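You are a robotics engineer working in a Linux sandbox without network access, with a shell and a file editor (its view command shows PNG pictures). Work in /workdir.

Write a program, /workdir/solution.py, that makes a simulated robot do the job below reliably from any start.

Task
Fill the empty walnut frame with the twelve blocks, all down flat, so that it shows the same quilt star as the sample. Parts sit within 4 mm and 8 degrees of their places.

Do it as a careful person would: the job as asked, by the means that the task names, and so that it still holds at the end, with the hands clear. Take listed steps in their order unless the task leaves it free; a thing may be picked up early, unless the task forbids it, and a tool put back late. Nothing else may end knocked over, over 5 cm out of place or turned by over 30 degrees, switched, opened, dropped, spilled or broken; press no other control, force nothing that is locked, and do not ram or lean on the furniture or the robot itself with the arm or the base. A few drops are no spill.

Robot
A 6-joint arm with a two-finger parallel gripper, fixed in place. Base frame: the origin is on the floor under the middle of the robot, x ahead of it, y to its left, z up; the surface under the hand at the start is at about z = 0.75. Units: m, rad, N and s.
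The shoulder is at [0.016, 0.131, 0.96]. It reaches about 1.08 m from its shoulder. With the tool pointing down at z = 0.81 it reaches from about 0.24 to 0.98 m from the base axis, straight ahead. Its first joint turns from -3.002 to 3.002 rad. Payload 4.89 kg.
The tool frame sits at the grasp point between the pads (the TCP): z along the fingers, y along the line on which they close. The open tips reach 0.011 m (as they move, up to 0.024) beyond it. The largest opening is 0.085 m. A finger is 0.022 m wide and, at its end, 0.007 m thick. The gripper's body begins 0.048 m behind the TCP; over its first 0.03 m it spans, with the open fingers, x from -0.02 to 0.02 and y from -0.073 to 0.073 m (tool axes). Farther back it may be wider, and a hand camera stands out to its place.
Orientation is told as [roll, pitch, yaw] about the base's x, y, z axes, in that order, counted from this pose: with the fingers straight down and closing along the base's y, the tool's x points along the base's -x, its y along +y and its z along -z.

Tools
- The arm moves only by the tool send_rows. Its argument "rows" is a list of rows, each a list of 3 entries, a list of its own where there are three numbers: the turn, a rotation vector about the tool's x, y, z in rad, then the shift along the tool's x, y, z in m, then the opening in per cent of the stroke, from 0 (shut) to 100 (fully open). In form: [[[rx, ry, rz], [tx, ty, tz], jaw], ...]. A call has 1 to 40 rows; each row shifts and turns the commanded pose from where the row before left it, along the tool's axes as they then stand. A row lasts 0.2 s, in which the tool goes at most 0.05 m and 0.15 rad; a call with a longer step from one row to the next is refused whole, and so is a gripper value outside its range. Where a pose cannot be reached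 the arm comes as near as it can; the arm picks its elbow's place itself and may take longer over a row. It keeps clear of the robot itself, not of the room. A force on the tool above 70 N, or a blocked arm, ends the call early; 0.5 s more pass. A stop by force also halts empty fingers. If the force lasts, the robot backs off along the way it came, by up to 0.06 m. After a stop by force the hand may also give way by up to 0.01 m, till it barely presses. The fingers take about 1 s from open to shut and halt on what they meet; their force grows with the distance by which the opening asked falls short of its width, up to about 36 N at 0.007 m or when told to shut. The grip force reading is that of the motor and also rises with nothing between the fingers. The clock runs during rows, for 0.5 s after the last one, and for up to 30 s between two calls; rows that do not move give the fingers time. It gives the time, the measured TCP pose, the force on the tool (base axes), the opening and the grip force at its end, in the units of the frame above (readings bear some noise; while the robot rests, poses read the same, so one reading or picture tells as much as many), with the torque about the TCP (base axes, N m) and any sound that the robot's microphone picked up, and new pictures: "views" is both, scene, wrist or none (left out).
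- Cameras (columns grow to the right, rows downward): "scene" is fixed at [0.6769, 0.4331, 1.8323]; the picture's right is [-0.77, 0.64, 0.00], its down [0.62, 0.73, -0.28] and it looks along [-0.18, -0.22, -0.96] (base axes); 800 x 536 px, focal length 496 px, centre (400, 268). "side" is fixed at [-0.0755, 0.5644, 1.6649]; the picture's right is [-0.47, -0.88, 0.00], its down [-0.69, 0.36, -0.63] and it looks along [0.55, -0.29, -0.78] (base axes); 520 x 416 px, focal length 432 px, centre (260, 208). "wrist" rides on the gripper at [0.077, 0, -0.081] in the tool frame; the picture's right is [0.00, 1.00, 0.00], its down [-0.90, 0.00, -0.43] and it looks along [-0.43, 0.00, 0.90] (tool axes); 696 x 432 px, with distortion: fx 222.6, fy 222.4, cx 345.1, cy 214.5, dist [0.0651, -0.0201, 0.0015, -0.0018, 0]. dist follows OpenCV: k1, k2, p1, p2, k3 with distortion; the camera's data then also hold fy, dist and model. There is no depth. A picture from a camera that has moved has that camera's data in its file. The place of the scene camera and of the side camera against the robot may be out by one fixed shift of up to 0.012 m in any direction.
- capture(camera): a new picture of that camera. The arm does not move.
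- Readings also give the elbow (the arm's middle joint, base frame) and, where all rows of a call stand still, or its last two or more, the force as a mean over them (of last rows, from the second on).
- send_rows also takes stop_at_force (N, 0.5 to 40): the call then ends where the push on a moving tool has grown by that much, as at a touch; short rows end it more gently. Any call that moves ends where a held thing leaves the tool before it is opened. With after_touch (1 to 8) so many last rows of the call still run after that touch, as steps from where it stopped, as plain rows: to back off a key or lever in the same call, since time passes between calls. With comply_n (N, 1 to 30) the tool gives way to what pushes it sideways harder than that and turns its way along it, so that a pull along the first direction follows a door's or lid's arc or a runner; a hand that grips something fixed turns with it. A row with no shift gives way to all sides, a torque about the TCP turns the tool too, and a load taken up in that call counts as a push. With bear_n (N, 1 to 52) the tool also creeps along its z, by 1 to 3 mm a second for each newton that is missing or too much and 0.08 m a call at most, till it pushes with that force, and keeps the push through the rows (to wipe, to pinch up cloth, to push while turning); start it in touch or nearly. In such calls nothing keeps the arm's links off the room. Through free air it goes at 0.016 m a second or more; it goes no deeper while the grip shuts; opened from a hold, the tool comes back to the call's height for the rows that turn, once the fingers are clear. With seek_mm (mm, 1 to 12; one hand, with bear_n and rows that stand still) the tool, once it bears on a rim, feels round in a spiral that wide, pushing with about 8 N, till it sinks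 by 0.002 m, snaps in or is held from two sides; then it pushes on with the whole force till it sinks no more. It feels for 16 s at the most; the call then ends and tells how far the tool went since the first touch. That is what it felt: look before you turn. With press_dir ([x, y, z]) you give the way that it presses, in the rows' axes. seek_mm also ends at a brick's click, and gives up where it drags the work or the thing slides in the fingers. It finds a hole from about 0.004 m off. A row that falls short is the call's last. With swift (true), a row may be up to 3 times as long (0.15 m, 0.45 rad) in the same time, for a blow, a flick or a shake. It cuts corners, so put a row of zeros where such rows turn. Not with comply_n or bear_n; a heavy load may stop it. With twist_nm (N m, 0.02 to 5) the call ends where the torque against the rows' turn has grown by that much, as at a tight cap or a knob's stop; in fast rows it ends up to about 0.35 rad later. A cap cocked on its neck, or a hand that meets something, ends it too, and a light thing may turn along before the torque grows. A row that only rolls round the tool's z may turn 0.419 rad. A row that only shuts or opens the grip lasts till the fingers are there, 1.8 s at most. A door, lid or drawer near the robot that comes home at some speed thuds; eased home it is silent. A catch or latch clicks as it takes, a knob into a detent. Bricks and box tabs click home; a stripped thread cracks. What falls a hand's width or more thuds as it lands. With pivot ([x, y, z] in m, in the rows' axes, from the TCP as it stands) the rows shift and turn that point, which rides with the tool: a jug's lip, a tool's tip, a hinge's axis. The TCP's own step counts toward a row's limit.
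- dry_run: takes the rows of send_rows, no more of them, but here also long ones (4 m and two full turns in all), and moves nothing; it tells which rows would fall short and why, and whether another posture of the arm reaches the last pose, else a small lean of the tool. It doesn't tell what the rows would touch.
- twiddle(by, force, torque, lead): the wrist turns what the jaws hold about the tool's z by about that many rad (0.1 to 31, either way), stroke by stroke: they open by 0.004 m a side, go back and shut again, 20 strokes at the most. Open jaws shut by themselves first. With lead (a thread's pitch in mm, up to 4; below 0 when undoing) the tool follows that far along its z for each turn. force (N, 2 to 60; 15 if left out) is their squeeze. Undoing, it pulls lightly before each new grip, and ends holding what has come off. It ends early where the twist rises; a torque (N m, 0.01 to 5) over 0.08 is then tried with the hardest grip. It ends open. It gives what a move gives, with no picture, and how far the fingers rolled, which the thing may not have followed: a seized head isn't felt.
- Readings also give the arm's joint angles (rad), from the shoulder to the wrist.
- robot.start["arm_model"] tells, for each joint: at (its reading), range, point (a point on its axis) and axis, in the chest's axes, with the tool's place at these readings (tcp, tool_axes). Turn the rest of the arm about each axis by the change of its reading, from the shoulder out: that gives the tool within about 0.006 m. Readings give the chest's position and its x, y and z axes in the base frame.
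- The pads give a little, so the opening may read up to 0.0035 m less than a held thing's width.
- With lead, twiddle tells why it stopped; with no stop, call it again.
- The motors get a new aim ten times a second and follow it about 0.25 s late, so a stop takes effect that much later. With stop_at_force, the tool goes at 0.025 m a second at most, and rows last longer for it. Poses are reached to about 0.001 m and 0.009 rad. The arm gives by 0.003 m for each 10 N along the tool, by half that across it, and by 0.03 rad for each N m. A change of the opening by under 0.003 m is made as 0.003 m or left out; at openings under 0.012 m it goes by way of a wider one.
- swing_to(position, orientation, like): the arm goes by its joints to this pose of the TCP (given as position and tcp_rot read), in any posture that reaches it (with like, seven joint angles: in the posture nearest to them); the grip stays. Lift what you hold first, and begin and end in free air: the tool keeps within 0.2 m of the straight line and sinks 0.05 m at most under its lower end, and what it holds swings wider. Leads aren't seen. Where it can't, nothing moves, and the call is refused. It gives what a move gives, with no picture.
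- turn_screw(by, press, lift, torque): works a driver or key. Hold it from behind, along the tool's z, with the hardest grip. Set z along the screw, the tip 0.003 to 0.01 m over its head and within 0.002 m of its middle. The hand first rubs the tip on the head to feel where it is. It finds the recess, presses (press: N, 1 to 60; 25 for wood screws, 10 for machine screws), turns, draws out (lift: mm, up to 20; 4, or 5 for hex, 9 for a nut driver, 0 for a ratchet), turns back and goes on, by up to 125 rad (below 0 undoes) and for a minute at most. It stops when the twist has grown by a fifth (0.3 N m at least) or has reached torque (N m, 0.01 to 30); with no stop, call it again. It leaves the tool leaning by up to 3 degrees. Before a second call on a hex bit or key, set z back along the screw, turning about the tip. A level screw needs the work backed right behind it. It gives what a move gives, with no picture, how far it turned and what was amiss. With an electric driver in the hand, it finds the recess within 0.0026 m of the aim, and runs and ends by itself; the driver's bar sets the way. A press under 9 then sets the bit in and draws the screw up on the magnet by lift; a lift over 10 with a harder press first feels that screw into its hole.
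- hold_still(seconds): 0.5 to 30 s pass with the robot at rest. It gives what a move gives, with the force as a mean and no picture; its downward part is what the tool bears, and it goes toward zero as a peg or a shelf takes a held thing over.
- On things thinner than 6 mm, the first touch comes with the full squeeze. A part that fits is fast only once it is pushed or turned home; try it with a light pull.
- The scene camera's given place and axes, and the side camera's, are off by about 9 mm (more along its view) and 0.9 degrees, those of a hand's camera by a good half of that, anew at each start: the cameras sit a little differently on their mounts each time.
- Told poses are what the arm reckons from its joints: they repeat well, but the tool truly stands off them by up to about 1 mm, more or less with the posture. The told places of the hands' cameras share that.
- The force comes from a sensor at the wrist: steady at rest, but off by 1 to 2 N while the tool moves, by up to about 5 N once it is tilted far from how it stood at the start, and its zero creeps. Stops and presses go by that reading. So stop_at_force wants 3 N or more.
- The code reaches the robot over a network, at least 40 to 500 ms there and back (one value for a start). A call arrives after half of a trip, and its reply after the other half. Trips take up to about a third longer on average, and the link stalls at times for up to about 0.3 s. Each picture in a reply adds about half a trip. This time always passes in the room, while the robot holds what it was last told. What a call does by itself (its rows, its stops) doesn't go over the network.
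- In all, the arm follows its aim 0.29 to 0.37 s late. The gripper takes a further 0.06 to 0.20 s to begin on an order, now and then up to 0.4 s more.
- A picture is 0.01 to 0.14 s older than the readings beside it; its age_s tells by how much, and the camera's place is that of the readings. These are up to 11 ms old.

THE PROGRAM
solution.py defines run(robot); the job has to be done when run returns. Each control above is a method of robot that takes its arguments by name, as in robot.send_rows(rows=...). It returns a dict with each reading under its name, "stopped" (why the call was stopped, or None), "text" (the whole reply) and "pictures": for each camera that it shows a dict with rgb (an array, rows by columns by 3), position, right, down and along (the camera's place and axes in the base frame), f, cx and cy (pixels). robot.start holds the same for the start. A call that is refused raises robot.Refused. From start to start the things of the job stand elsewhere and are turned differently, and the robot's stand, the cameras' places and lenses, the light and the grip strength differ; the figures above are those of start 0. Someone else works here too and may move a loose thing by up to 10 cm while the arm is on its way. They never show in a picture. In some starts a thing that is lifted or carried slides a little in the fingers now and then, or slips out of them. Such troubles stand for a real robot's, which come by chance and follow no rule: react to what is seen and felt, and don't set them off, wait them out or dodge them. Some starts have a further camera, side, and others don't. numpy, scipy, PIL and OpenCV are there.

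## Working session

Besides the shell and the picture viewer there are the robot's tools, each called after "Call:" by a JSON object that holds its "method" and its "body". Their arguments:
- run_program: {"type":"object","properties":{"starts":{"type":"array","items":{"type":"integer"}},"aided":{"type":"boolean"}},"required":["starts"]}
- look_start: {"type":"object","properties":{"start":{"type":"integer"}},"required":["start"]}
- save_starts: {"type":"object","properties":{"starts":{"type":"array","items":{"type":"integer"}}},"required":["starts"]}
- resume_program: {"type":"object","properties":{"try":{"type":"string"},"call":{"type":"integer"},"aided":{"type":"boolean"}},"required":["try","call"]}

Start 0 reads:
time: 0.0
position: [0.4011, 0.2557, 1.0886]
tcp_rot: [0.0, -0.002, 0.0]
force: [0.0, 0.0, 0.0]
torque: [0.0, 0.0, 0.0]
gripper_width: 0.0852
grip_force: 0.0
joint angles: [0.323, -0.202, 0.0, 1.89, 1.691, 1.571, 0.325]
elbow: [-0.0228, -0.0199, 1.3759]
chest position: [0.0001, 0.0001, 0.96]
chest axes: [[1.0, 0.0, 0.0], [0.0, 1.0, 0.0], [0.0, 0.0, 1.0]]
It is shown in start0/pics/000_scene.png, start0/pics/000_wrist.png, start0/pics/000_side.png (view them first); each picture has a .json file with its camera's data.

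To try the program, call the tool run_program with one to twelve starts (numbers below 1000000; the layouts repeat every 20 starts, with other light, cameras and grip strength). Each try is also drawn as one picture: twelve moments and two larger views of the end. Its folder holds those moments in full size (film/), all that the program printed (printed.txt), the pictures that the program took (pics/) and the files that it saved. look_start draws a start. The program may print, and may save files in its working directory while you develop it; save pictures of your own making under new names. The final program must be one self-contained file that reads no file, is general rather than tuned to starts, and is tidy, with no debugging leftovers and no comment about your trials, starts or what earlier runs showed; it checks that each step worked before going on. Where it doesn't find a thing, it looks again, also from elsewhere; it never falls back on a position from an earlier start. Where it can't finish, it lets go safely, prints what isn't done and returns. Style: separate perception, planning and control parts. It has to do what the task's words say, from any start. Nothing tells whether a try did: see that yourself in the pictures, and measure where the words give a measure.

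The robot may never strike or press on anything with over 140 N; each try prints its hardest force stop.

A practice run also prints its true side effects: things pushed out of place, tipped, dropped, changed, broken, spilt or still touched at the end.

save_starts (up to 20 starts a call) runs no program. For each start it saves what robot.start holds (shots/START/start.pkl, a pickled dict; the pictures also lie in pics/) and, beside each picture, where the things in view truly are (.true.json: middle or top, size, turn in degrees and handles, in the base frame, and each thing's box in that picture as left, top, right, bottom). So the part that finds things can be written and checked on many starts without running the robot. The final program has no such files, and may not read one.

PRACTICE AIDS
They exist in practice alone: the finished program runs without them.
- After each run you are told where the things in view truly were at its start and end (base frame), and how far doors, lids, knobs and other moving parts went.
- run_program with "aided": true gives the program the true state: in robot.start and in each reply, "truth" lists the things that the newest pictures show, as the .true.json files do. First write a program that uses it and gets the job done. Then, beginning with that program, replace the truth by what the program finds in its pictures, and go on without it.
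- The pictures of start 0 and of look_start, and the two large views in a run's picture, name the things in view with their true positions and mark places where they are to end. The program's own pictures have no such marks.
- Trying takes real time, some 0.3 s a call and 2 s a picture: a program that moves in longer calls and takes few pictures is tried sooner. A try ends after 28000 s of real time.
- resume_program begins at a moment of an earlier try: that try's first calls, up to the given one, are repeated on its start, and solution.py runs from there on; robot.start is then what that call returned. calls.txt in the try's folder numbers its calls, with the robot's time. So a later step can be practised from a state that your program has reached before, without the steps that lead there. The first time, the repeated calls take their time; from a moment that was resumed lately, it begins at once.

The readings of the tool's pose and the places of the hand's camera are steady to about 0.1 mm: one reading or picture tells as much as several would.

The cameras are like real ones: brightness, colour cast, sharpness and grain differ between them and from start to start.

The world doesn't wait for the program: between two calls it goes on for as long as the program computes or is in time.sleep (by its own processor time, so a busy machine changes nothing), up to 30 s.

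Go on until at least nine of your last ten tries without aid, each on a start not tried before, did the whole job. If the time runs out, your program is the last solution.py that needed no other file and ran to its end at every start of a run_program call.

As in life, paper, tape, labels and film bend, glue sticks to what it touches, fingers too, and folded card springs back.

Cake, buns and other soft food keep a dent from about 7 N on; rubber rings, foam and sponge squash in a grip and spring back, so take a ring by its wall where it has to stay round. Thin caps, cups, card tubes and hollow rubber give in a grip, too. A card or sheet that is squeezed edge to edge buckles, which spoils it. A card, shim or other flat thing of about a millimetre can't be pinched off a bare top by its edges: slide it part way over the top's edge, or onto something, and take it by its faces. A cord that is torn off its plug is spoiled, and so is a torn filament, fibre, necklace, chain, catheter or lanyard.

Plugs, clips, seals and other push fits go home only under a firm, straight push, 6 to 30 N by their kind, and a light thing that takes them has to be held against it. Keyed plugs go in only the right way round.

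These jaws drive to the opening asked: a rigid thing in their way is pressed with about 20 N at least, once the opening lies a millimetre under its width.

```bash
cd /workdir; ls -laR . | head -50; cat start0/pics/*.json; nproc; free -g; python3 -c "import cv2, scipy, numpy; print(cv2.__version__, scipy.__version__, numpy.__version__)"
```

```text
.:
total 16
drwxr-xr-x  4 agent agent 4096 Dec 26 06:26 .
drwxr-xr-x 22 root  root  4096 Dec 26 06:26 ..
drwxr-xr-x  2 agent agent 4096 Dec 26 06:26 pics
drwxr-xr-x  3 agent agent 4096 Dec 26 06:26 start0

./pics:
total 8
drwxr-xr-x 2 agent agent 4096 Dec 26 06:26 .
drwxr-xr-x 4 agent agent 4096 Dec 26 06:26 ..

./start0:
total 12
drwxr-xr-x 3 agent agent 4096 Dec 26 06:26 .
drwxr-xr-x 4 agent agent 4096 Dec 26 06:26 ..
drwxr-xr-x 2 agent agent 4096 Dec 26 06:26 pics

./start0/pics:
total 1668
drwxr-xr-x 2 agent agent   4096 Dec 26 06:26 .
drwxr-xr-x 3 agent agent   4096 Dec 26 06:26 ..
-rw-r--r-- 1 agent agent    197 Jan  1  1970 000_scene.json
-rw-r--r-- 1 agent agent 870930 Jan  1  1970 000_scene.png
-rw-r--r-- 1 agent agent    199 Jan  1  1970 000_side.json
-rw-r--r-- 1 agent agent 369493 Jan  1  1970 000_side.png
-rw-r--r-- 1 agent agent    274 Jan  1  1970 000_wrist.json
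-rw-r--r-- 1 agent agent 441509 Jan  1  1970 000_wrist.png
{"position": [0.6769, 0.4331, 1.8323], "right": [-0.7653, 0.6437, 0.0], "down": [0.6177, 0.7344, -0.2813], "along": [-0.181, -0.2152, -0.9596], "f": 496.1, "cx": 400.0, "cy": 268.0, "age_s": 0.043}{"position": [-0.0755, 0.5644, 1.6649], "right": [-0.4668, -0.8844, 0.0], "down": [-0.6899, 0.3641, -0.6257], "along": [0.5533, -0.292, -0.7801], "f": 432.3, "cx": 260.0, "cy": 208.0, "age_s": 0.042}{"position": [0.3242, 0.2551, 1.1709], "right": [-0.0008, 1.0, 0.0002], "down": [0.9021, 0.0007, 0.4316], "along": [0.4316, 0.0006, -0.9021], "f": 222.6, "cx": 345.1, "cy": 214.5, "fy": 222.4, "dist": [0.0651, -0.0201, 0.0015, -0.0018, 0], "model": "radial", "age_s": 0.019}2
               total        used        free      shared  buff/cache   available
Mem:               3           0           3           0           0           3
Swap:              0           0           0
4.12.0 1.16.1 2.3.5
```

View /workdir/start0/pics/000_scene.png

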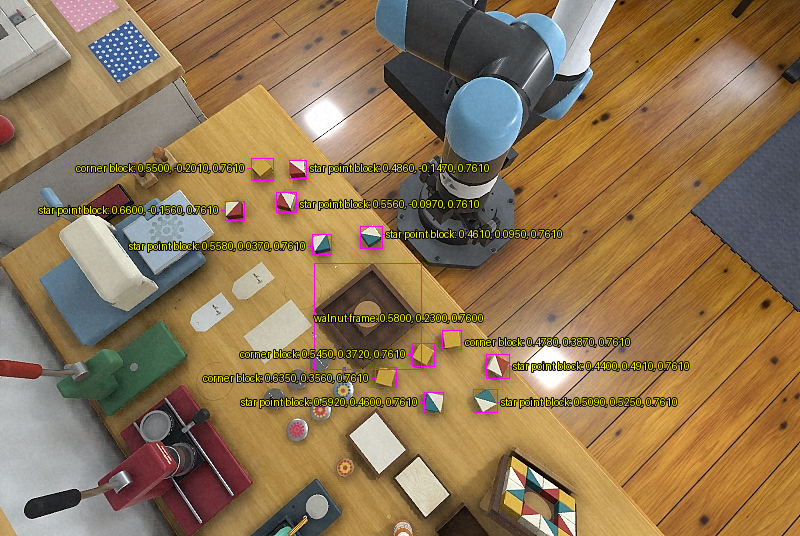

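View /workdir/start0/pics/000_wrist.png

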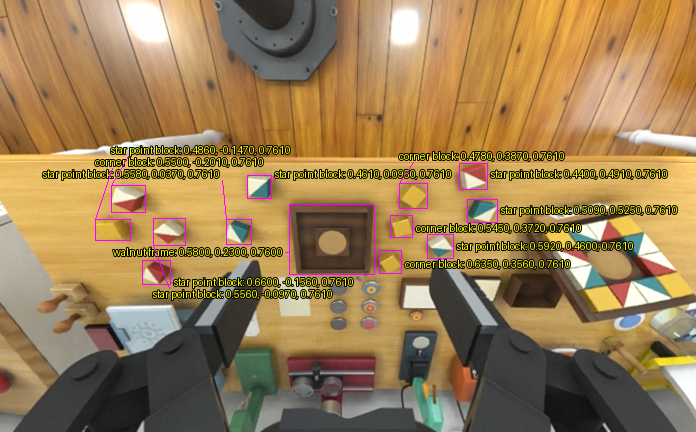

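View /workdir/start0/pics/000_side.png

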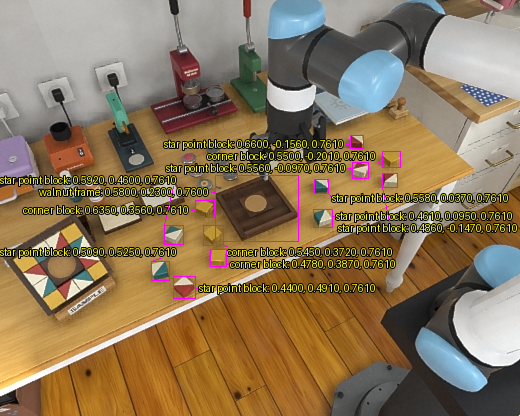

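Call:
{"method": "save_starts", "body": {"starts": [0,1,2,3,4,5,6,7,8,9,10,11,12,13,14,15,16,17,18,19]}}

```text
shots/0: start.pkl, pics/000_scene.true.json, pics/000_wrist.true.json, pics/000_side.true.json
shots/1: start.pkl, pics/000_scene.true.json, pics/000_wrist.true.json, pics/000_side.true.json
shots/2: start.pkl, pics/000_scene.true.json, pics/000_wrist.true.json, pics/000_side.true.json
shots/3: start.pkl, pics/000_scene.true.json, pics/000_wrist.true.json, pics/000_side.true.json
shots/4: start.pkl, pics/000_scene.true.json, pics/000_wrist.true.json, pics/000_side.true.json
shots/5: start.pkl, pics/000_scene.true.json, pics/000_wrist.true.json, pics/000_side.true.json
shots/6: start.pkl, pics/000_scene.true.json, pics/000_wrist.true.json, pics/000_side.true.json
shots/7: start.pkl, pics/000_scene.true.json, pics/000_wrist.true.json, pics/000_side.true.json
shots/8: start.pkl, pics/000_scene.true.json, pics/000_wrist.true.json, pics/000_side.true.json
shots/9: start.pkl, pics/000_scene.true.json, pics/000_wrist.true.json, pics/000_side.true.json
shots/10: start.pkl, pics/000_scene.true.json, pics/000_wrist.true.json, pics/000_side.true.json
shots/11: start.pkl, pics/000_scene.true.json, pics/000_wrist.true.json, pics/000_side.true.json
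shots/12: start.pkl, pics/000_scene.true.json, pics/000_wrist.true.json, pics/000_side.true.json
shots/13: start.pkl, pics/000_scene.true.json, pics/000_wrist.true.json, pics/000_side.true.json
shots/14: start.pkl, pics/000_scene.true.json, pics/000_wrist.true.json, pics/000_side.true.json
shots/15: start.pkl, pics/000_scene.true.json, pics/000_wrist.true.json, pics/000_side.true.json
shots/16: start.pkl, pics/000_scene.true.json, pics/000_wrist.true.json, pics/000_side.true.json
shots/17: start.pkl, pics/000_scene.true.json, pics/000_wrist.true.json, pics/000_side.true.json
shots/18: start.pkl, pics/000_scene.true.json, pics/000_wrist.true.json, pics/000_side.true.json
shots/19: start.pkl, pics/000_scene.true.json, pics/000_wrist.true.json, pics/000_side.true.json
```

```bash
cd /workdir; ls shots/0 shots/0/pics; cat shots/0/pics/000_scene.true.json; echo; python3 -c "
import pickle
d=pickle.load(open('shots/0/start.pkl','rb'))
for k,v in d.items():
    if k=='pictures':
        for c,p in v.items(): print(c,{a:(b.shape if a=='rgb' else b) for a,b in p.items()})
    else: print(k,v)
"
```

```text
shots/0:
pics
start.pkl

shots/0/pics:
000_scene.json
000_scene.png
000_scene.true.json
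000_side.json
000_side.png
000_side.true.json
000_wrist.json
000_wrist.png
000_wrist.true.json
{"time_s": 0.0, "things": [{"name": "walnut frame", "centre": [0.58, 0.23, 0.76], "size": [0.164, 0.164, 0.02], "yaw": -90.0, "tilt": 0, "foot_top_z": [0.75, 0.77], "box": [314, 263, 421, 369]}, {"name": "corner block", "centre": [0.635, 0.356, 0.761], "size": [0.034, 0.034, 0.022], "yaw": -146.0, "tilt": 0, "foot_top_z": [0.75, 0.772], "box": [375, 367, 396, 387]}, {"name": "star point block", "centre": [0.509, 0.525, 0.761], "size": [0.034, 0.034, 0.022], "yaw": -12.0, "tilt": 0, "foot_top_z": [0.75, 0.772], "box": [473, 389, 497, 412]}, {"name": "star point block", "centre": [0.66, -0.156, 0.761], "size": [0.034, 0.034, 0.022], "yaw": -122.0, "tilt": 0, "foot_top_z": [0.75, 0.772], "box": [225, 201, 244, 220]}, {"name": "corner block", "centre": [0.545, 0.372, 0.761], "size": [0.034, 0.034, 0.022], "yaw": 19.0, "tilt": 0, "foot_top_z": [0.75, 0.772], "box": [412, 343, 434, 366]}, {"name": "star point block", "centre": [0.558, 0.037, 0.761], "size": [0.034, 0.034, 0.022], "yaw": -116.0, "tilt": 0, "foot_top_z": [0.75, 0.772], "box": [312, 234, 331, 254]}, {"name": "star point block", "centre": [0.556, -0.097, 0.761], "size": [0.034, 0.034, 0.022], "yaw": 126.0, "tilt": 0, "foot_top_z": [0.75, 0.772], "box": [276, 192, 296, 212]}, {"name": "corner block", "centre": [0.55, -0.201, 0.761], "size": [0.034, 0.034, 0.022], "yaw": -176.0, "tilt": 0, "foot_top_z": [0.75, 0.772], "box": [251, 158, 273, 180]}, {"name": "star point block", "centre": [0.461, 0.095, 0.761], "size": [0.034, 0.034, 0.022], "yaw": 174.0, "tilt": 0, "foot_top_z": [0.75, 0.772], "box": [360, 226, 382, 248]}, {"name": "star point block", "centre": [0.44, 0.491, 0.761], "size": [0.034, 0.034, 0.022], "yaw": -69.0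, "tilt": 0, "foot_top_z": [0.75, 0.772], "box": [486, 354, 509, 378]}, {"name": "corner block", "centre": [0.478, 0.387, 0.761], "size": [0.034, 0.034, 0.022], "yaw": 57.0, "tilt": 0, "foot_top_z": [0.75, 0.772], "box": [442, 330, 461, 349]}, {"name": "star point block", "centre": [0.592, 0.46, 0.761], "size": [0.034, 0.034, 0.022], "yaw": 129.0, "tilt": 0, "foot_top_z": [0.75, 0.772], "box": [424, 392, 443, 413]}, {"name": "star point block", "centre": [0.486, -0.147, 0.761], "size": [0.034, 0.034, 0.022], "yaw": 147.0, "tilt": 0, "foot_top_z": [0.75, 0.772], "box": [289, 160, 306, 178]}]}
stopped None
text time: 0.0
position: [0.4011, 0.2557, 1.0886]
tcp_rot: [0.0, -0.002, 0.0]
force: [0.0, 0.0, 0.0]
torque: [0.0, 0.0, 0.0]
gripper_width: 0.0852
grip_force: 0.0
joint angles: [0.323, -0.202, 0.0, 1.89, 1.691, 1.571, 0.325]
elbow: [-0.0228, -0.0199, 1.3759]
chest position: [0.0001, 0.0001, 0.96]
chest axes: [[1.0, 0.0, 0.0], [0.0, 1.0, 0.0], [0.0, 0.0, 1.0]]
time 0.0
position [0.4011, 0.2557, 1.0886]
tcp_rot [0.0, -0.002, 0.0]
force [0.0, 0.0, 0.0]
torque [0.0, 0.0, 0.0]
gripper_width 0.0852
grip_force 0.0
joint angles [0.323, -0.202, 0.0, 1.89, 1.691, 1.571, 0.325]
elbow [-0.0228, -0.0199, 1.3759]
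chest position [0.0001, 0.0001, 0.96]
chest axes [[1.0, 0.0, 0.0], [0.0, 1.0, 0.0], [0.0, 0.0, 1.0]]
scene {'position': array([0.6769, 0.4331, 1.8323]), 'right': array([-0.7653,  0.6437,  0.    ]), 'down': array([ 0.6177,  0.7344, -0.2813]), 'along': array([-0.181 , -0.2152, -0.9596]), 'f': 496.1, 'cx': 400.0, 'cy': 268.0, 'age_s': 0.043, 'rgb': (536, 800, 3)}
wrist {'position': array([0.3242, 0.2551, 1.1709]), 'right': array([-8.e-04,  1.e+00,  2.e-04]), 'down': array([9.021e-01, 7.000e-04, 4.316e-01]), 'along': array([ 4.316e-01,  6.000e-04, -9.021e-01]), 'f': 222.6, 'cx': 345.1, 'cy': 214.5, 'fy': 222.4, 'dist': array([ 0.0651, -0.0201,  0.0015, -0.0018,  0.    ]), 'model': 'radial', 'age_s': 0.019, 'rgb': (432, 696, 3)}
side {'position': array([-0.0755,  0.5644,  1.6649]), 'right': array([-0.4668, -0.8844,  0.    ]), 'down': array([-0.6899,  0.3641, -0.6257]), 'along': array([ 0.5533, -0.292 , -0.7801]), 'f': 432.3, 'cx': 260.0, 'cy': 208.0, 'age_s': 0.042, 'rgb': (416, 520, 3)}
arm_model {'at': [0.32358, -0.20176, 0.0, 1.89037, 1.69035, 1.57115, 0.32428], 'range': [[-2.96706, 2.96706], [-1.65806, 1.95477], [0.0, 0.0], [0.03491, 2.86234], [-1.15192, 4.76475], [-2.96706, 2.96706], [-3.05433, 3.05433]], 'point': [[0.06, 0.0, 0.0], [0.0161, 0.1308, 0.0], [0.0161, 0.1308, 0.0], [-0.023, -0.0205, 0.4164], [0.3461, 0.1033, 0.3703], [0.3057, 0.2237, 0.3703], [0.4007, 0.2556, 0.2705]], 'axis': [[0.0, 0.0, 1.0], [-0.318, 0.9481, 0.0], [0.0, 0.0, 0.0], [-0.318, 0.9481, 0.0], [0.318, -0.9481, 0.0], [-0.9481, -0.318, -0.0018], [0.0018, 0.0003, -1.0]], 'slides': [False, False, False, False, False, False, False], 'tcp': [0.401, 0.2556, 0.1285], 'tool_axes': [[-1.0, 0.0007, -0.0018], [0.0007, 1.0, 0.0003], [0.0018, 0.0003, -1.0]]}
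```

```bash
cd /workdir; mkdir -p dev; cat > dev/mont.py <<'E'
import pickle, numpy as np, cv2, json
ims=[];ws=[]
for s in range(20):
    d=pickle.load(open(f'shots/{s}/start.pkl','rb'))
    P=d['pictures']
    print(s,d['position'],d['tcp_rot'],d['chest position'],list(P), P['scene']['position'],P['scene']['f'],P['scene']['rgb'].shape,P['wrist']['f'],P['wrist']['rgb'].shape)
    t=json.load(open(f'shots/{s}/pics/000_scene.true.json'))['things']
    for x in t:
        if 'block' not in x['name']: print('   ',x)
    print('    ',len(t),set(tuple(x['size']) for x in t))
    a=P['scene']['rgb'].copy(); cv2.putText(a,str(s),(10,30),0,1,(255,0,255),2); ims.append(cv2.resize(a,(800,536)))
    a=P['wrist']['rgb'].copy(); cv2.putText(a,str(s),(10,30),0,1,(255,0,255),2); ws.append(cv2.resize(a,(696,432)))
for k in range(5):
    for n,L in (('s',ims),('w',ws)):
        m=np.vstack([np.hstack(L[4*k:4*k+2]),np.hstack(L[4*k+2:4*k+4])])
        cv2.imwrite(f'dev/m{n}{k}.png',m[...,::-1])
E
python3 dev/mont.py
```

```text
0 [0.4011, 0.2557, 1.0886] [0.0, -0.002, 0.0] [0.0001, 0.0001, 0.96] ['scene', 'wrist', 'side'] [0.6769 0.4331 1.8323] 496.1 (536, 800, 3) 222.6 (432, 696, 3)
    {'name': 'walnut frame', 'centre': [0.58, 0.23, 0.76], 'size': [0.164, 0.164, 0.02], 'yaw': -90.0, 'tilt': 0, 'foot_top_z': [0.75, 0.77], 'box': [314, 263, 421, 369]}
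     13 {(0.164, 0.164, 0.02), (0.034, 0.034, 0.022)}
1 [0.4451, 0.4436, 1.0902] [0.0, 0.0, 0.0] [-0.0, 0.0001, 0.96] ['scene', 'wrist', 'side'] [0.5905 0.4334 1.8643] 423.1 (536, 800, 3) 222.6 (432, 696, 3)
    {'name': 'walnut frame', 'centre': [0.634, 0.295, 0.76], 'size': [0.164, 0.164, 0.02], 'yaw': -87.0, 'tilt': 0, 'foot_top_z': [0.75, 0.77], 'box': [333, 220, 406, 293]}
     13 {(0.164, 0.164, 0.02), (0.034, 0.034, 0.022)}
2 [0.6026, -0.2024, 1.0546] [0.0, 0.0, 0.0] [0.0002, 0.0, 0.96] ['scene', 'wrist', 'side'] [0.323  0.1824 1.8595] 601.8 (536, 800, 3) 222.6 (432, 696, 3)
    {'name': 'walnut frame', 'centre': [0.747, 0.403, 0.76], 'size': [0.164, 0.164, 0.02], 'yaw': 94.0, 'tilt': 0, 'foot_top_z': [0.75, 0.77], 'box': [295, 147, 397, 242]}
    {'name': 'thank you stamp', 'centre': [0.86, -0.21, 0.783], 'size': [0.05, 0.036, 0.066], 'yaw': -90.0, 'tilt': 0, 'foot_top_z': [0.75, 0.816], 'box': [655, 199, 689, 227]}
    {'name': 'handmade stamp', 'centre': [0.92, -0.21, 0.783], 'size': [0.05, 0.036, 0.066], 'yaw': -90.0, 'tilt': 0, 'foot_top_z': [0.75, 0.816], 'box': [660, 171, 693, 199]}
     15 {(0.164, 0.164, 0.02), (0.034, 0.034, 0.022), (0.05, 0.036, 0.066)}
3 [0.5571, -0.2254, 1.0474] [-0.002, 0.0, 0.0] [0.0001, 0.0001, 0.9603] ['scene', 'wrist', 'side'] [0.2912 0.1428 1.8051] 719.2 (536, 800, 3) 222.6 (432, 696, 3)
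    {'name': 'walnut frame', 'centre': [0.63, 0.28, 0.76], 'size': [0.164, 0.164, 0.02], 'yaw': -90.0, 'tilt': 0, 'foot_top_z': [0.75, 0.77], 'box': [349, 117, 493, 256]}
    {'name': 'thank you stamp', 'centre': [0.76, -0.31, 0.783], 'size': [0.05, 0.036, 0.066], 'yaw': -90.0, 'tilt': 0, 'foot_top_z': [0.75, 0.816], 'box': [789, 268, 800, 294]}
    {'name': 'handmade stamp', 'centre': [0.82, -0.31, 0.783], 'size': [0.05, 0.036, 0.066], 'yaw': -90.0, 'tilt': 0, 'foot_top_z': [0.75, 0.816]}
    {'name': 'roller embosser folder', 'centre': [0.85, -0.143, 0.8], 'handles': [[0.85, -0.194, 0.804]], 'moves': 'turns', 'axis': [-1.0, 0.0, 0.0], 'pivot': [0.975, -0.077, 0.8], 'now': -0.0, 'shut_open': [0.0, 110.0], 'box': [683, 120, 794, 235]}Traceback (most recent call last):
  File "/workdir/dev/mont.py", line 10, in <module>
    print('    ',len(t),set(tuple(x['size']) for x in t))
                        ~~~^^^^^^^^^^^^^^^^^^^^^^^^^^^^^
  File "/workdir/dev/mont.py", line 10, in <genexpr>
    print('    ',len(t),set(tuple(x['size']) for x in t))
                                  ~^^^^^^^^
KeyError: 'size'
```

```bash
cd /workdir; sed -i "s/set(tuple(x\['size'\]) for x in t)/set(tuple(x['size']) for x in t if 'block' in x['name']), sum('block' in x['name'] for x in t), np.min([x['centre'] for x in t if 'block' in x['name']],0), np.max([x['centre'] for x in t if 'block' in x['name']],0), set(x['tilt'] for x in t if 'block' in x['name'])/; s/print('   ',x)/print('   ',x['name'],x['centre'],x.get('size'),x.get('yaw'))/" dev/mont.py; python3 dev/mont.py
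```

```text
0 [0.4011, 0.2557, 1.0886] [0.0, -0.002, 0.0] [0.0001, 0.0001, 0.96] ['scene', 'wrist', 'side'] [0.6769 0.4331 1.8323] 496.1 (536, 800, 3) 222.6 (432, 696, 3)
    walnut frame [0.58, 0.23, 0.76] [0.164, 0.164, 0.02] -90.0
     13 {(0.034, 0.034, 0.022)} 12 [ 0.44  -0.201  0.761] [0.66  0.525 0.761] {0}
1 [0.4451, 0.4436, 1.0902] [0.0, 0.0, 0.0] [-0.0, 0.0001, 0.96] ['scene', 'wrist', 'side'] [0.5905 0.4334 1.8643] 423.1 (536, 800, 3) 222.6 (432, 696, 3)
    walnut frame [0.634, 0.295, 0.76] [0.164, 0.164, 0.02] -87.0
     13 {(0.034, 0.034, 0.022)} 12 [ 0.494 -0.046  0.761] [0.76  0.545 0.761] {0}
2 [0.6026, -0.2024, 1.0546] [0.0, 0.0, 0.0] [0.0002, 0.0, 0.96] ['scene', 'wrist', 'side'] [0.323  0.1824 1.8595] 601.8 (536, 800, 3) 222.6 (432, 696, 3)
    walnut frame [0.747, 0.403, 0.76] [0.164, 0.164, 0.02] 94.0
    thank you stamp [0.86, -0.21, 0.783] [0.05, 0.036, 0.066] -90.0
    handmade stamp [0.92, -0.21, 0.783] [0.05, 0.036, 0.066] -90.0
     15 {(0.034, 0.034, 0.022)} 12 [0.588 0.048 0.761] [0.816 0.755 0.761] {0}
3 [0.5571, -0.2254, 1.0474] [-0.002, 0.0, 0.0] [0.0001, 0.0001, 0.9603] ['scene', 'wrist', 'side'] [0.2912 0.1428 1.8051] 719.2 (536, 800, 3) 222.6 (432, 696, 3)
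    walnut frame [0.63, 0.28, 0.76] [0.164, 0.164, 0.02] -90.0
    thank you stamp [0.76, -0.31, 0.783] [0.05, 0.036, 0.066] -90.0
    handmade stamp [0.82, -0.31, 0.783] [0.05, 0.036, 0.066] -90.0
    roller embosser folder [0.85, -0.143, 0.8] None None
     16 {(0.034, 0.034, 0.022)} 12 [ 0.49  -0.11   0.761] [0.761 0.528 0.762] {0, 2}
4 [0.626, -0.0079, 0.9915] [0.0, 0.0, 0.0] [-0.0001, -0.0001, 0.96] ['scene', 'wrist', 'side'] [0.3859 0.2669 1.7719] 736.3 (536, 800, 3) 222.6 (432, 696, 3)
    walnut frame [0.756, 0.412, 0.76] [0.164, 0.164, 0.02] 94.0
    thank you stamp [0.91, -0.21, 0.783] [0.05, 0.036, 0.066] -90.0
    gift tag [0.932, 0.155, 0.751] [0.05, 0.09, 0.001] -90.0
    roller embosser folder [1.0, -0.043, 0.8] None None
     16 {(0.034, 0.034, 0.022)} 12 [0.644 0.022 0.761] [0.824 0.672 0.761] {0}
5 [0.599, 0.1732, 1.0834] [0.0, 0.0, 0.0] [0.0, -0.0002, 0.96] ['scene', 'wrist', 'side'] [0.6671 0.3736 1.8487] 736.3 (536, 800, 3) 222.6 (432, 696, 3)
    walnut frame [0.729, 0.276, 0.76] [0.164, 0.164, 0.02] -90.0
    badge back [0.87, 0.29, 0.753] [0.043, 0.042, 0.007] -90.0
    plain card [0.9, 0.18, 0.75] [0.076, 0.127, 0.001] -90.0
     15 {(0.034, 0.034, 0.022)} 12 [ 0.601 -0.058  0.761] [0.795 0.602 0.761] {0}
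6 [0.2055, 0.5093, 1.0369] [0.0, 0.0, 0.0] [0.0, 0.0, 0.9599] ['scene', 'wrist', 'side'] [0.2441 0.4446 1.8365] 622.8 (536, 800, 3) 222.6 (432, 696, 3)
    walnut frame [0.601, 0.375, 0.76] [0.164, 0.164, 0.02] 0.0
     13 {(0.034, 0.034, 0.022)} 12 [0.546 0.005 0.761] [0.784 0.697 0.762] {0, 2}
7 [0.4303, -0.1602, 1.014] [-0.002, 0.0, 0.002] [-0.0, -0.0002, 0.9601] ['scene', 'wrist', 'side'] [0.9818 0.2898 1.8439] 622.2 (536, 800, 3) 222.6 (432, 696, 3)
    walnut frame [0.734, 0.355, 0.76] [0.164, 0.164, 0.02] -90.0
     13 {(0.034, 0.034, 0.022)} 12 [ 0.582 -0.056  0.761] [0.868 0.615 0.761] {0}
8 [0.4592, 0.3281, 1.0285] [0.0, 0.0, 0.0] [0.0, -0.0001, 0.9601] ['scene', 'wrist', 'side'] [0.8226 0.3622 1.891 ] 648.2 (536, 800, 3) 222.6 (432, 696, 3)
    walnut frame [0.73, 0.38, 0.76] [0.164, 0.164, 0.02] -90.0
     13 {(0.034, 0.034, 0.022)} 12 [ 0.589 -0.026  0.761] [0.814 0.703 0.761] {0}
9 [0.4473, 0.2068, 1.0798] [0.0, -0.001, 0.0] [0.0001, 0.0001, 0.9598] ['scene', 'wrist', 'side'] [0.7273 0.3933 1.7989] 632.9 (536, 800, 3) 222.6 (432, 696, 3)
    walnut frame [0.694, 0.343, 0.76] [0.164, 0.164, 0.02] 6.0
     13 {(0.034, 0.034, 0.022)} 12 [0.584 0.031 0.761] [0.847 0.591 0.762] {0}
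10 [0.5809, 0.1088, 1.0877] [0.0, 0.0, 0.0] [-0.0001, -0.0, 0.9598] ['scene', 'wrist', 'side'] [0.2984 0.3372 1.8491] 608.2 (536, 800, 3) 222.6 (432, 696, 3)
    walnut frame [0.693, 0.322, 0.76] [0.164, 0.164, 0.02] 8.0
    gift tag [0.882, 0.105, 0.751] [0.05, 0.09, 0.001] -90.0
     14 {(0.034, 0.034, 0.022)} 12 [ 0.598 -0.023  0.761] [0.799 0.651 0.761] {0}
11 [0.4808, -0.0938, 1.0452] [-0.002, 0.0, 0.004] [-0.0, 0.0001, 0.9601] ['scene', 'wrist', 'side'] [0.1348 0.3835 1.8384] 601.3 (536, 800, 3) 222.6 (432, 696, 3)
    walnut frame [0.627, 0.357, 0.76] [0.164, 0.164, 0.02] -83.0
    thank you stamp [0.76, -0.26, 0.783] [0.05, 0.036, 0.066] -90.0
    roller embosser folder [0.85, -0.093, 0.8] None None
    roller embosser plate [0.85, -0.09, 0.794] None None
     16 {(0.034, 0.034, 0.022)} 12 [ 0.491 -0.087  0.761] [0.761 0.627 0.761] {0}
12 [0.3784, 0.5089, 1.022] [0.0, 0.0, -0.002] [-0.0, -0.0001, 0.96] ['scene', 'wrist', 'side'] [0.6661 0.5506 1.816 ] 672.8 (536, 800, 3) 222.6 (432, 696, 3)
    walnut frame [0.63, 0.43, 0.76] [0.164, 0.164, 0.02] -90.0
     13 {(0.034, 0.034, 0.022)} 12 [0.496 0.037 0.761] [0.711 0.688 0.761] {0}
13 [0.5166, 0.2179, 1.0216] [0.0, 0.0, 0.0] [-0.0, 0.0001, 0.9601] ['scene', 'wrist', 'side'] [0.5833 0.5286 1.8572] 518.6 (536, 800, 3) 222.6 (432, 696, 3)
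    walnut frame [0.78, 0.31, 0.76] [0.164, 0.164, 0.02] -1.0
     13 {(0.034, 0.034, 0.022)} 12 [ 0.643 -0.087  0.761] [0.892 0.609 0.761] {0}
14 [0.4627, 0.3407, 1.0087] [0.0, 0.002, 0.0] [0.0002, -0.0, 0.9601] ['scene', 'wrist', 'side'] [0.6658 0.4318 1.8706] 410.3 (536, 800, 3) 222.6 (432, 696, 3)
    walnut frame [0.678, 0.246, 0.76] [0.164, 0.164, 0.02] -94.0
    badge front [0.82, 0.32, 0.754] [0.045, 0.045, 0.008] -90.0
     14 {(0.034, 0.034, 0.022)} 12 [ 0.531 -0.169  0.761] [0.744 0.538 0.761] {0}
15 [0.4333, 0.3985, 1.0396] [0.0, 0.0, 0.0] [-0.0, -0.0, 0.9601] ['scene', 'wrist', 'side'] [0.8393 0.4081 1.7704] 661.5 (536, 800, 3) 222.6 (432, 696, 3)
    walnut frame [0.63, 0.23, 0.76] [0.164, 0.164, 0.02] -90.0
    finished sample [0.618, 0.677, 0.827] [0.164, 0.135, 0.155] -68.0
    gift box lid [0.78, 0.445, 0.76] [0.107, 0.082, 0.02] -90.0
    badge front [0.77, 0.32, 0.754] [0.045, 0.045, 0.008] -90.0
     16 {(0.034, 0.034, 0.022)} 12 [ 0.482 -0.144  0.761] [0.69  0.573 0.761] {0}
16 [0.5593, 0.0329, 1.0416] [0.0, 0.0, 0.0] [0.0, -0.0001, 0.9601] ['scene', 'wrist', 'side'] [0.8329 0.2347 1.8104] 696.5 (536, 800, 3) 222.6 (432, 696, 3)
    walnut frame [0.73, 0.23, 0.76] [0.164, 0.164, 0.02] -90.0
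    gift tag [0.761, -0.021, 0.751] [0.05, 0.09, 0.001] -66.0
     14 {(0.034, 0.034, 0.022)} 12 [ 0.592 -0.151  0.761] [0.814 0.516 0.762] {0, 2}
17 [0.5212, -0.0865, 1.0133] [0.0, 0.0, 0.0] [0.0002, 0.0001, 0.9599] ['scene', 'wrist', 'side'] [0.2812 0.3519 1.7576] 623.9 (536, 800, 3) 222.6 (432, 696, 3)
    walnut frame [0.698, 0.263, 0.76] [0.164, 0.164, 0.02] 75.0
     13 {(0.034, 0.034, 0.022)} 12 [ 0.601 -0.094  0.761] [0.803 0.61  0.761] {0}
18 [0.5324, 0.1757, 1.0523] [0.0, 0.0, 0.0] [0.0001, -0.0001, 0.9598] ['scene', 'wrist', 'side'] [0.7434 0.4166 1.8199] 683.9 (536, 800, 3) 222.6 (432, 696, 3)
    walnut frame [0.73, 0.38, 0.76] [0.164, 0.164, 0.02] -90.0
     13 {(0.034, 0.034, 0.022)} 12 [0.599 0.041 0.761] [0.777 0.7   0.761] {0}
19 [0.3106, 0.4742, 1.0642] [0.0, 0.0, 0.0] [0.0001, 0.0, 0.9601] ['scene', 'wrist', 'side'] [ 0.3083 -0.0362  1.7595] 600.8 (536, 800, 3) 222.6 (432, 696, 3)
    walnut frame [0.628, 0.242, 0.76] [0.164, 0.164, 0.02] -84.0
    finished sample [0.578, 0.677, 0.827] [0.164, 0.135, 0.155] -64.0
     14 {(0.034, 0.034, 0.022)} 12 [ 0.484 -0.128  0.761] [0.666 0.537 0.761] {0}
```

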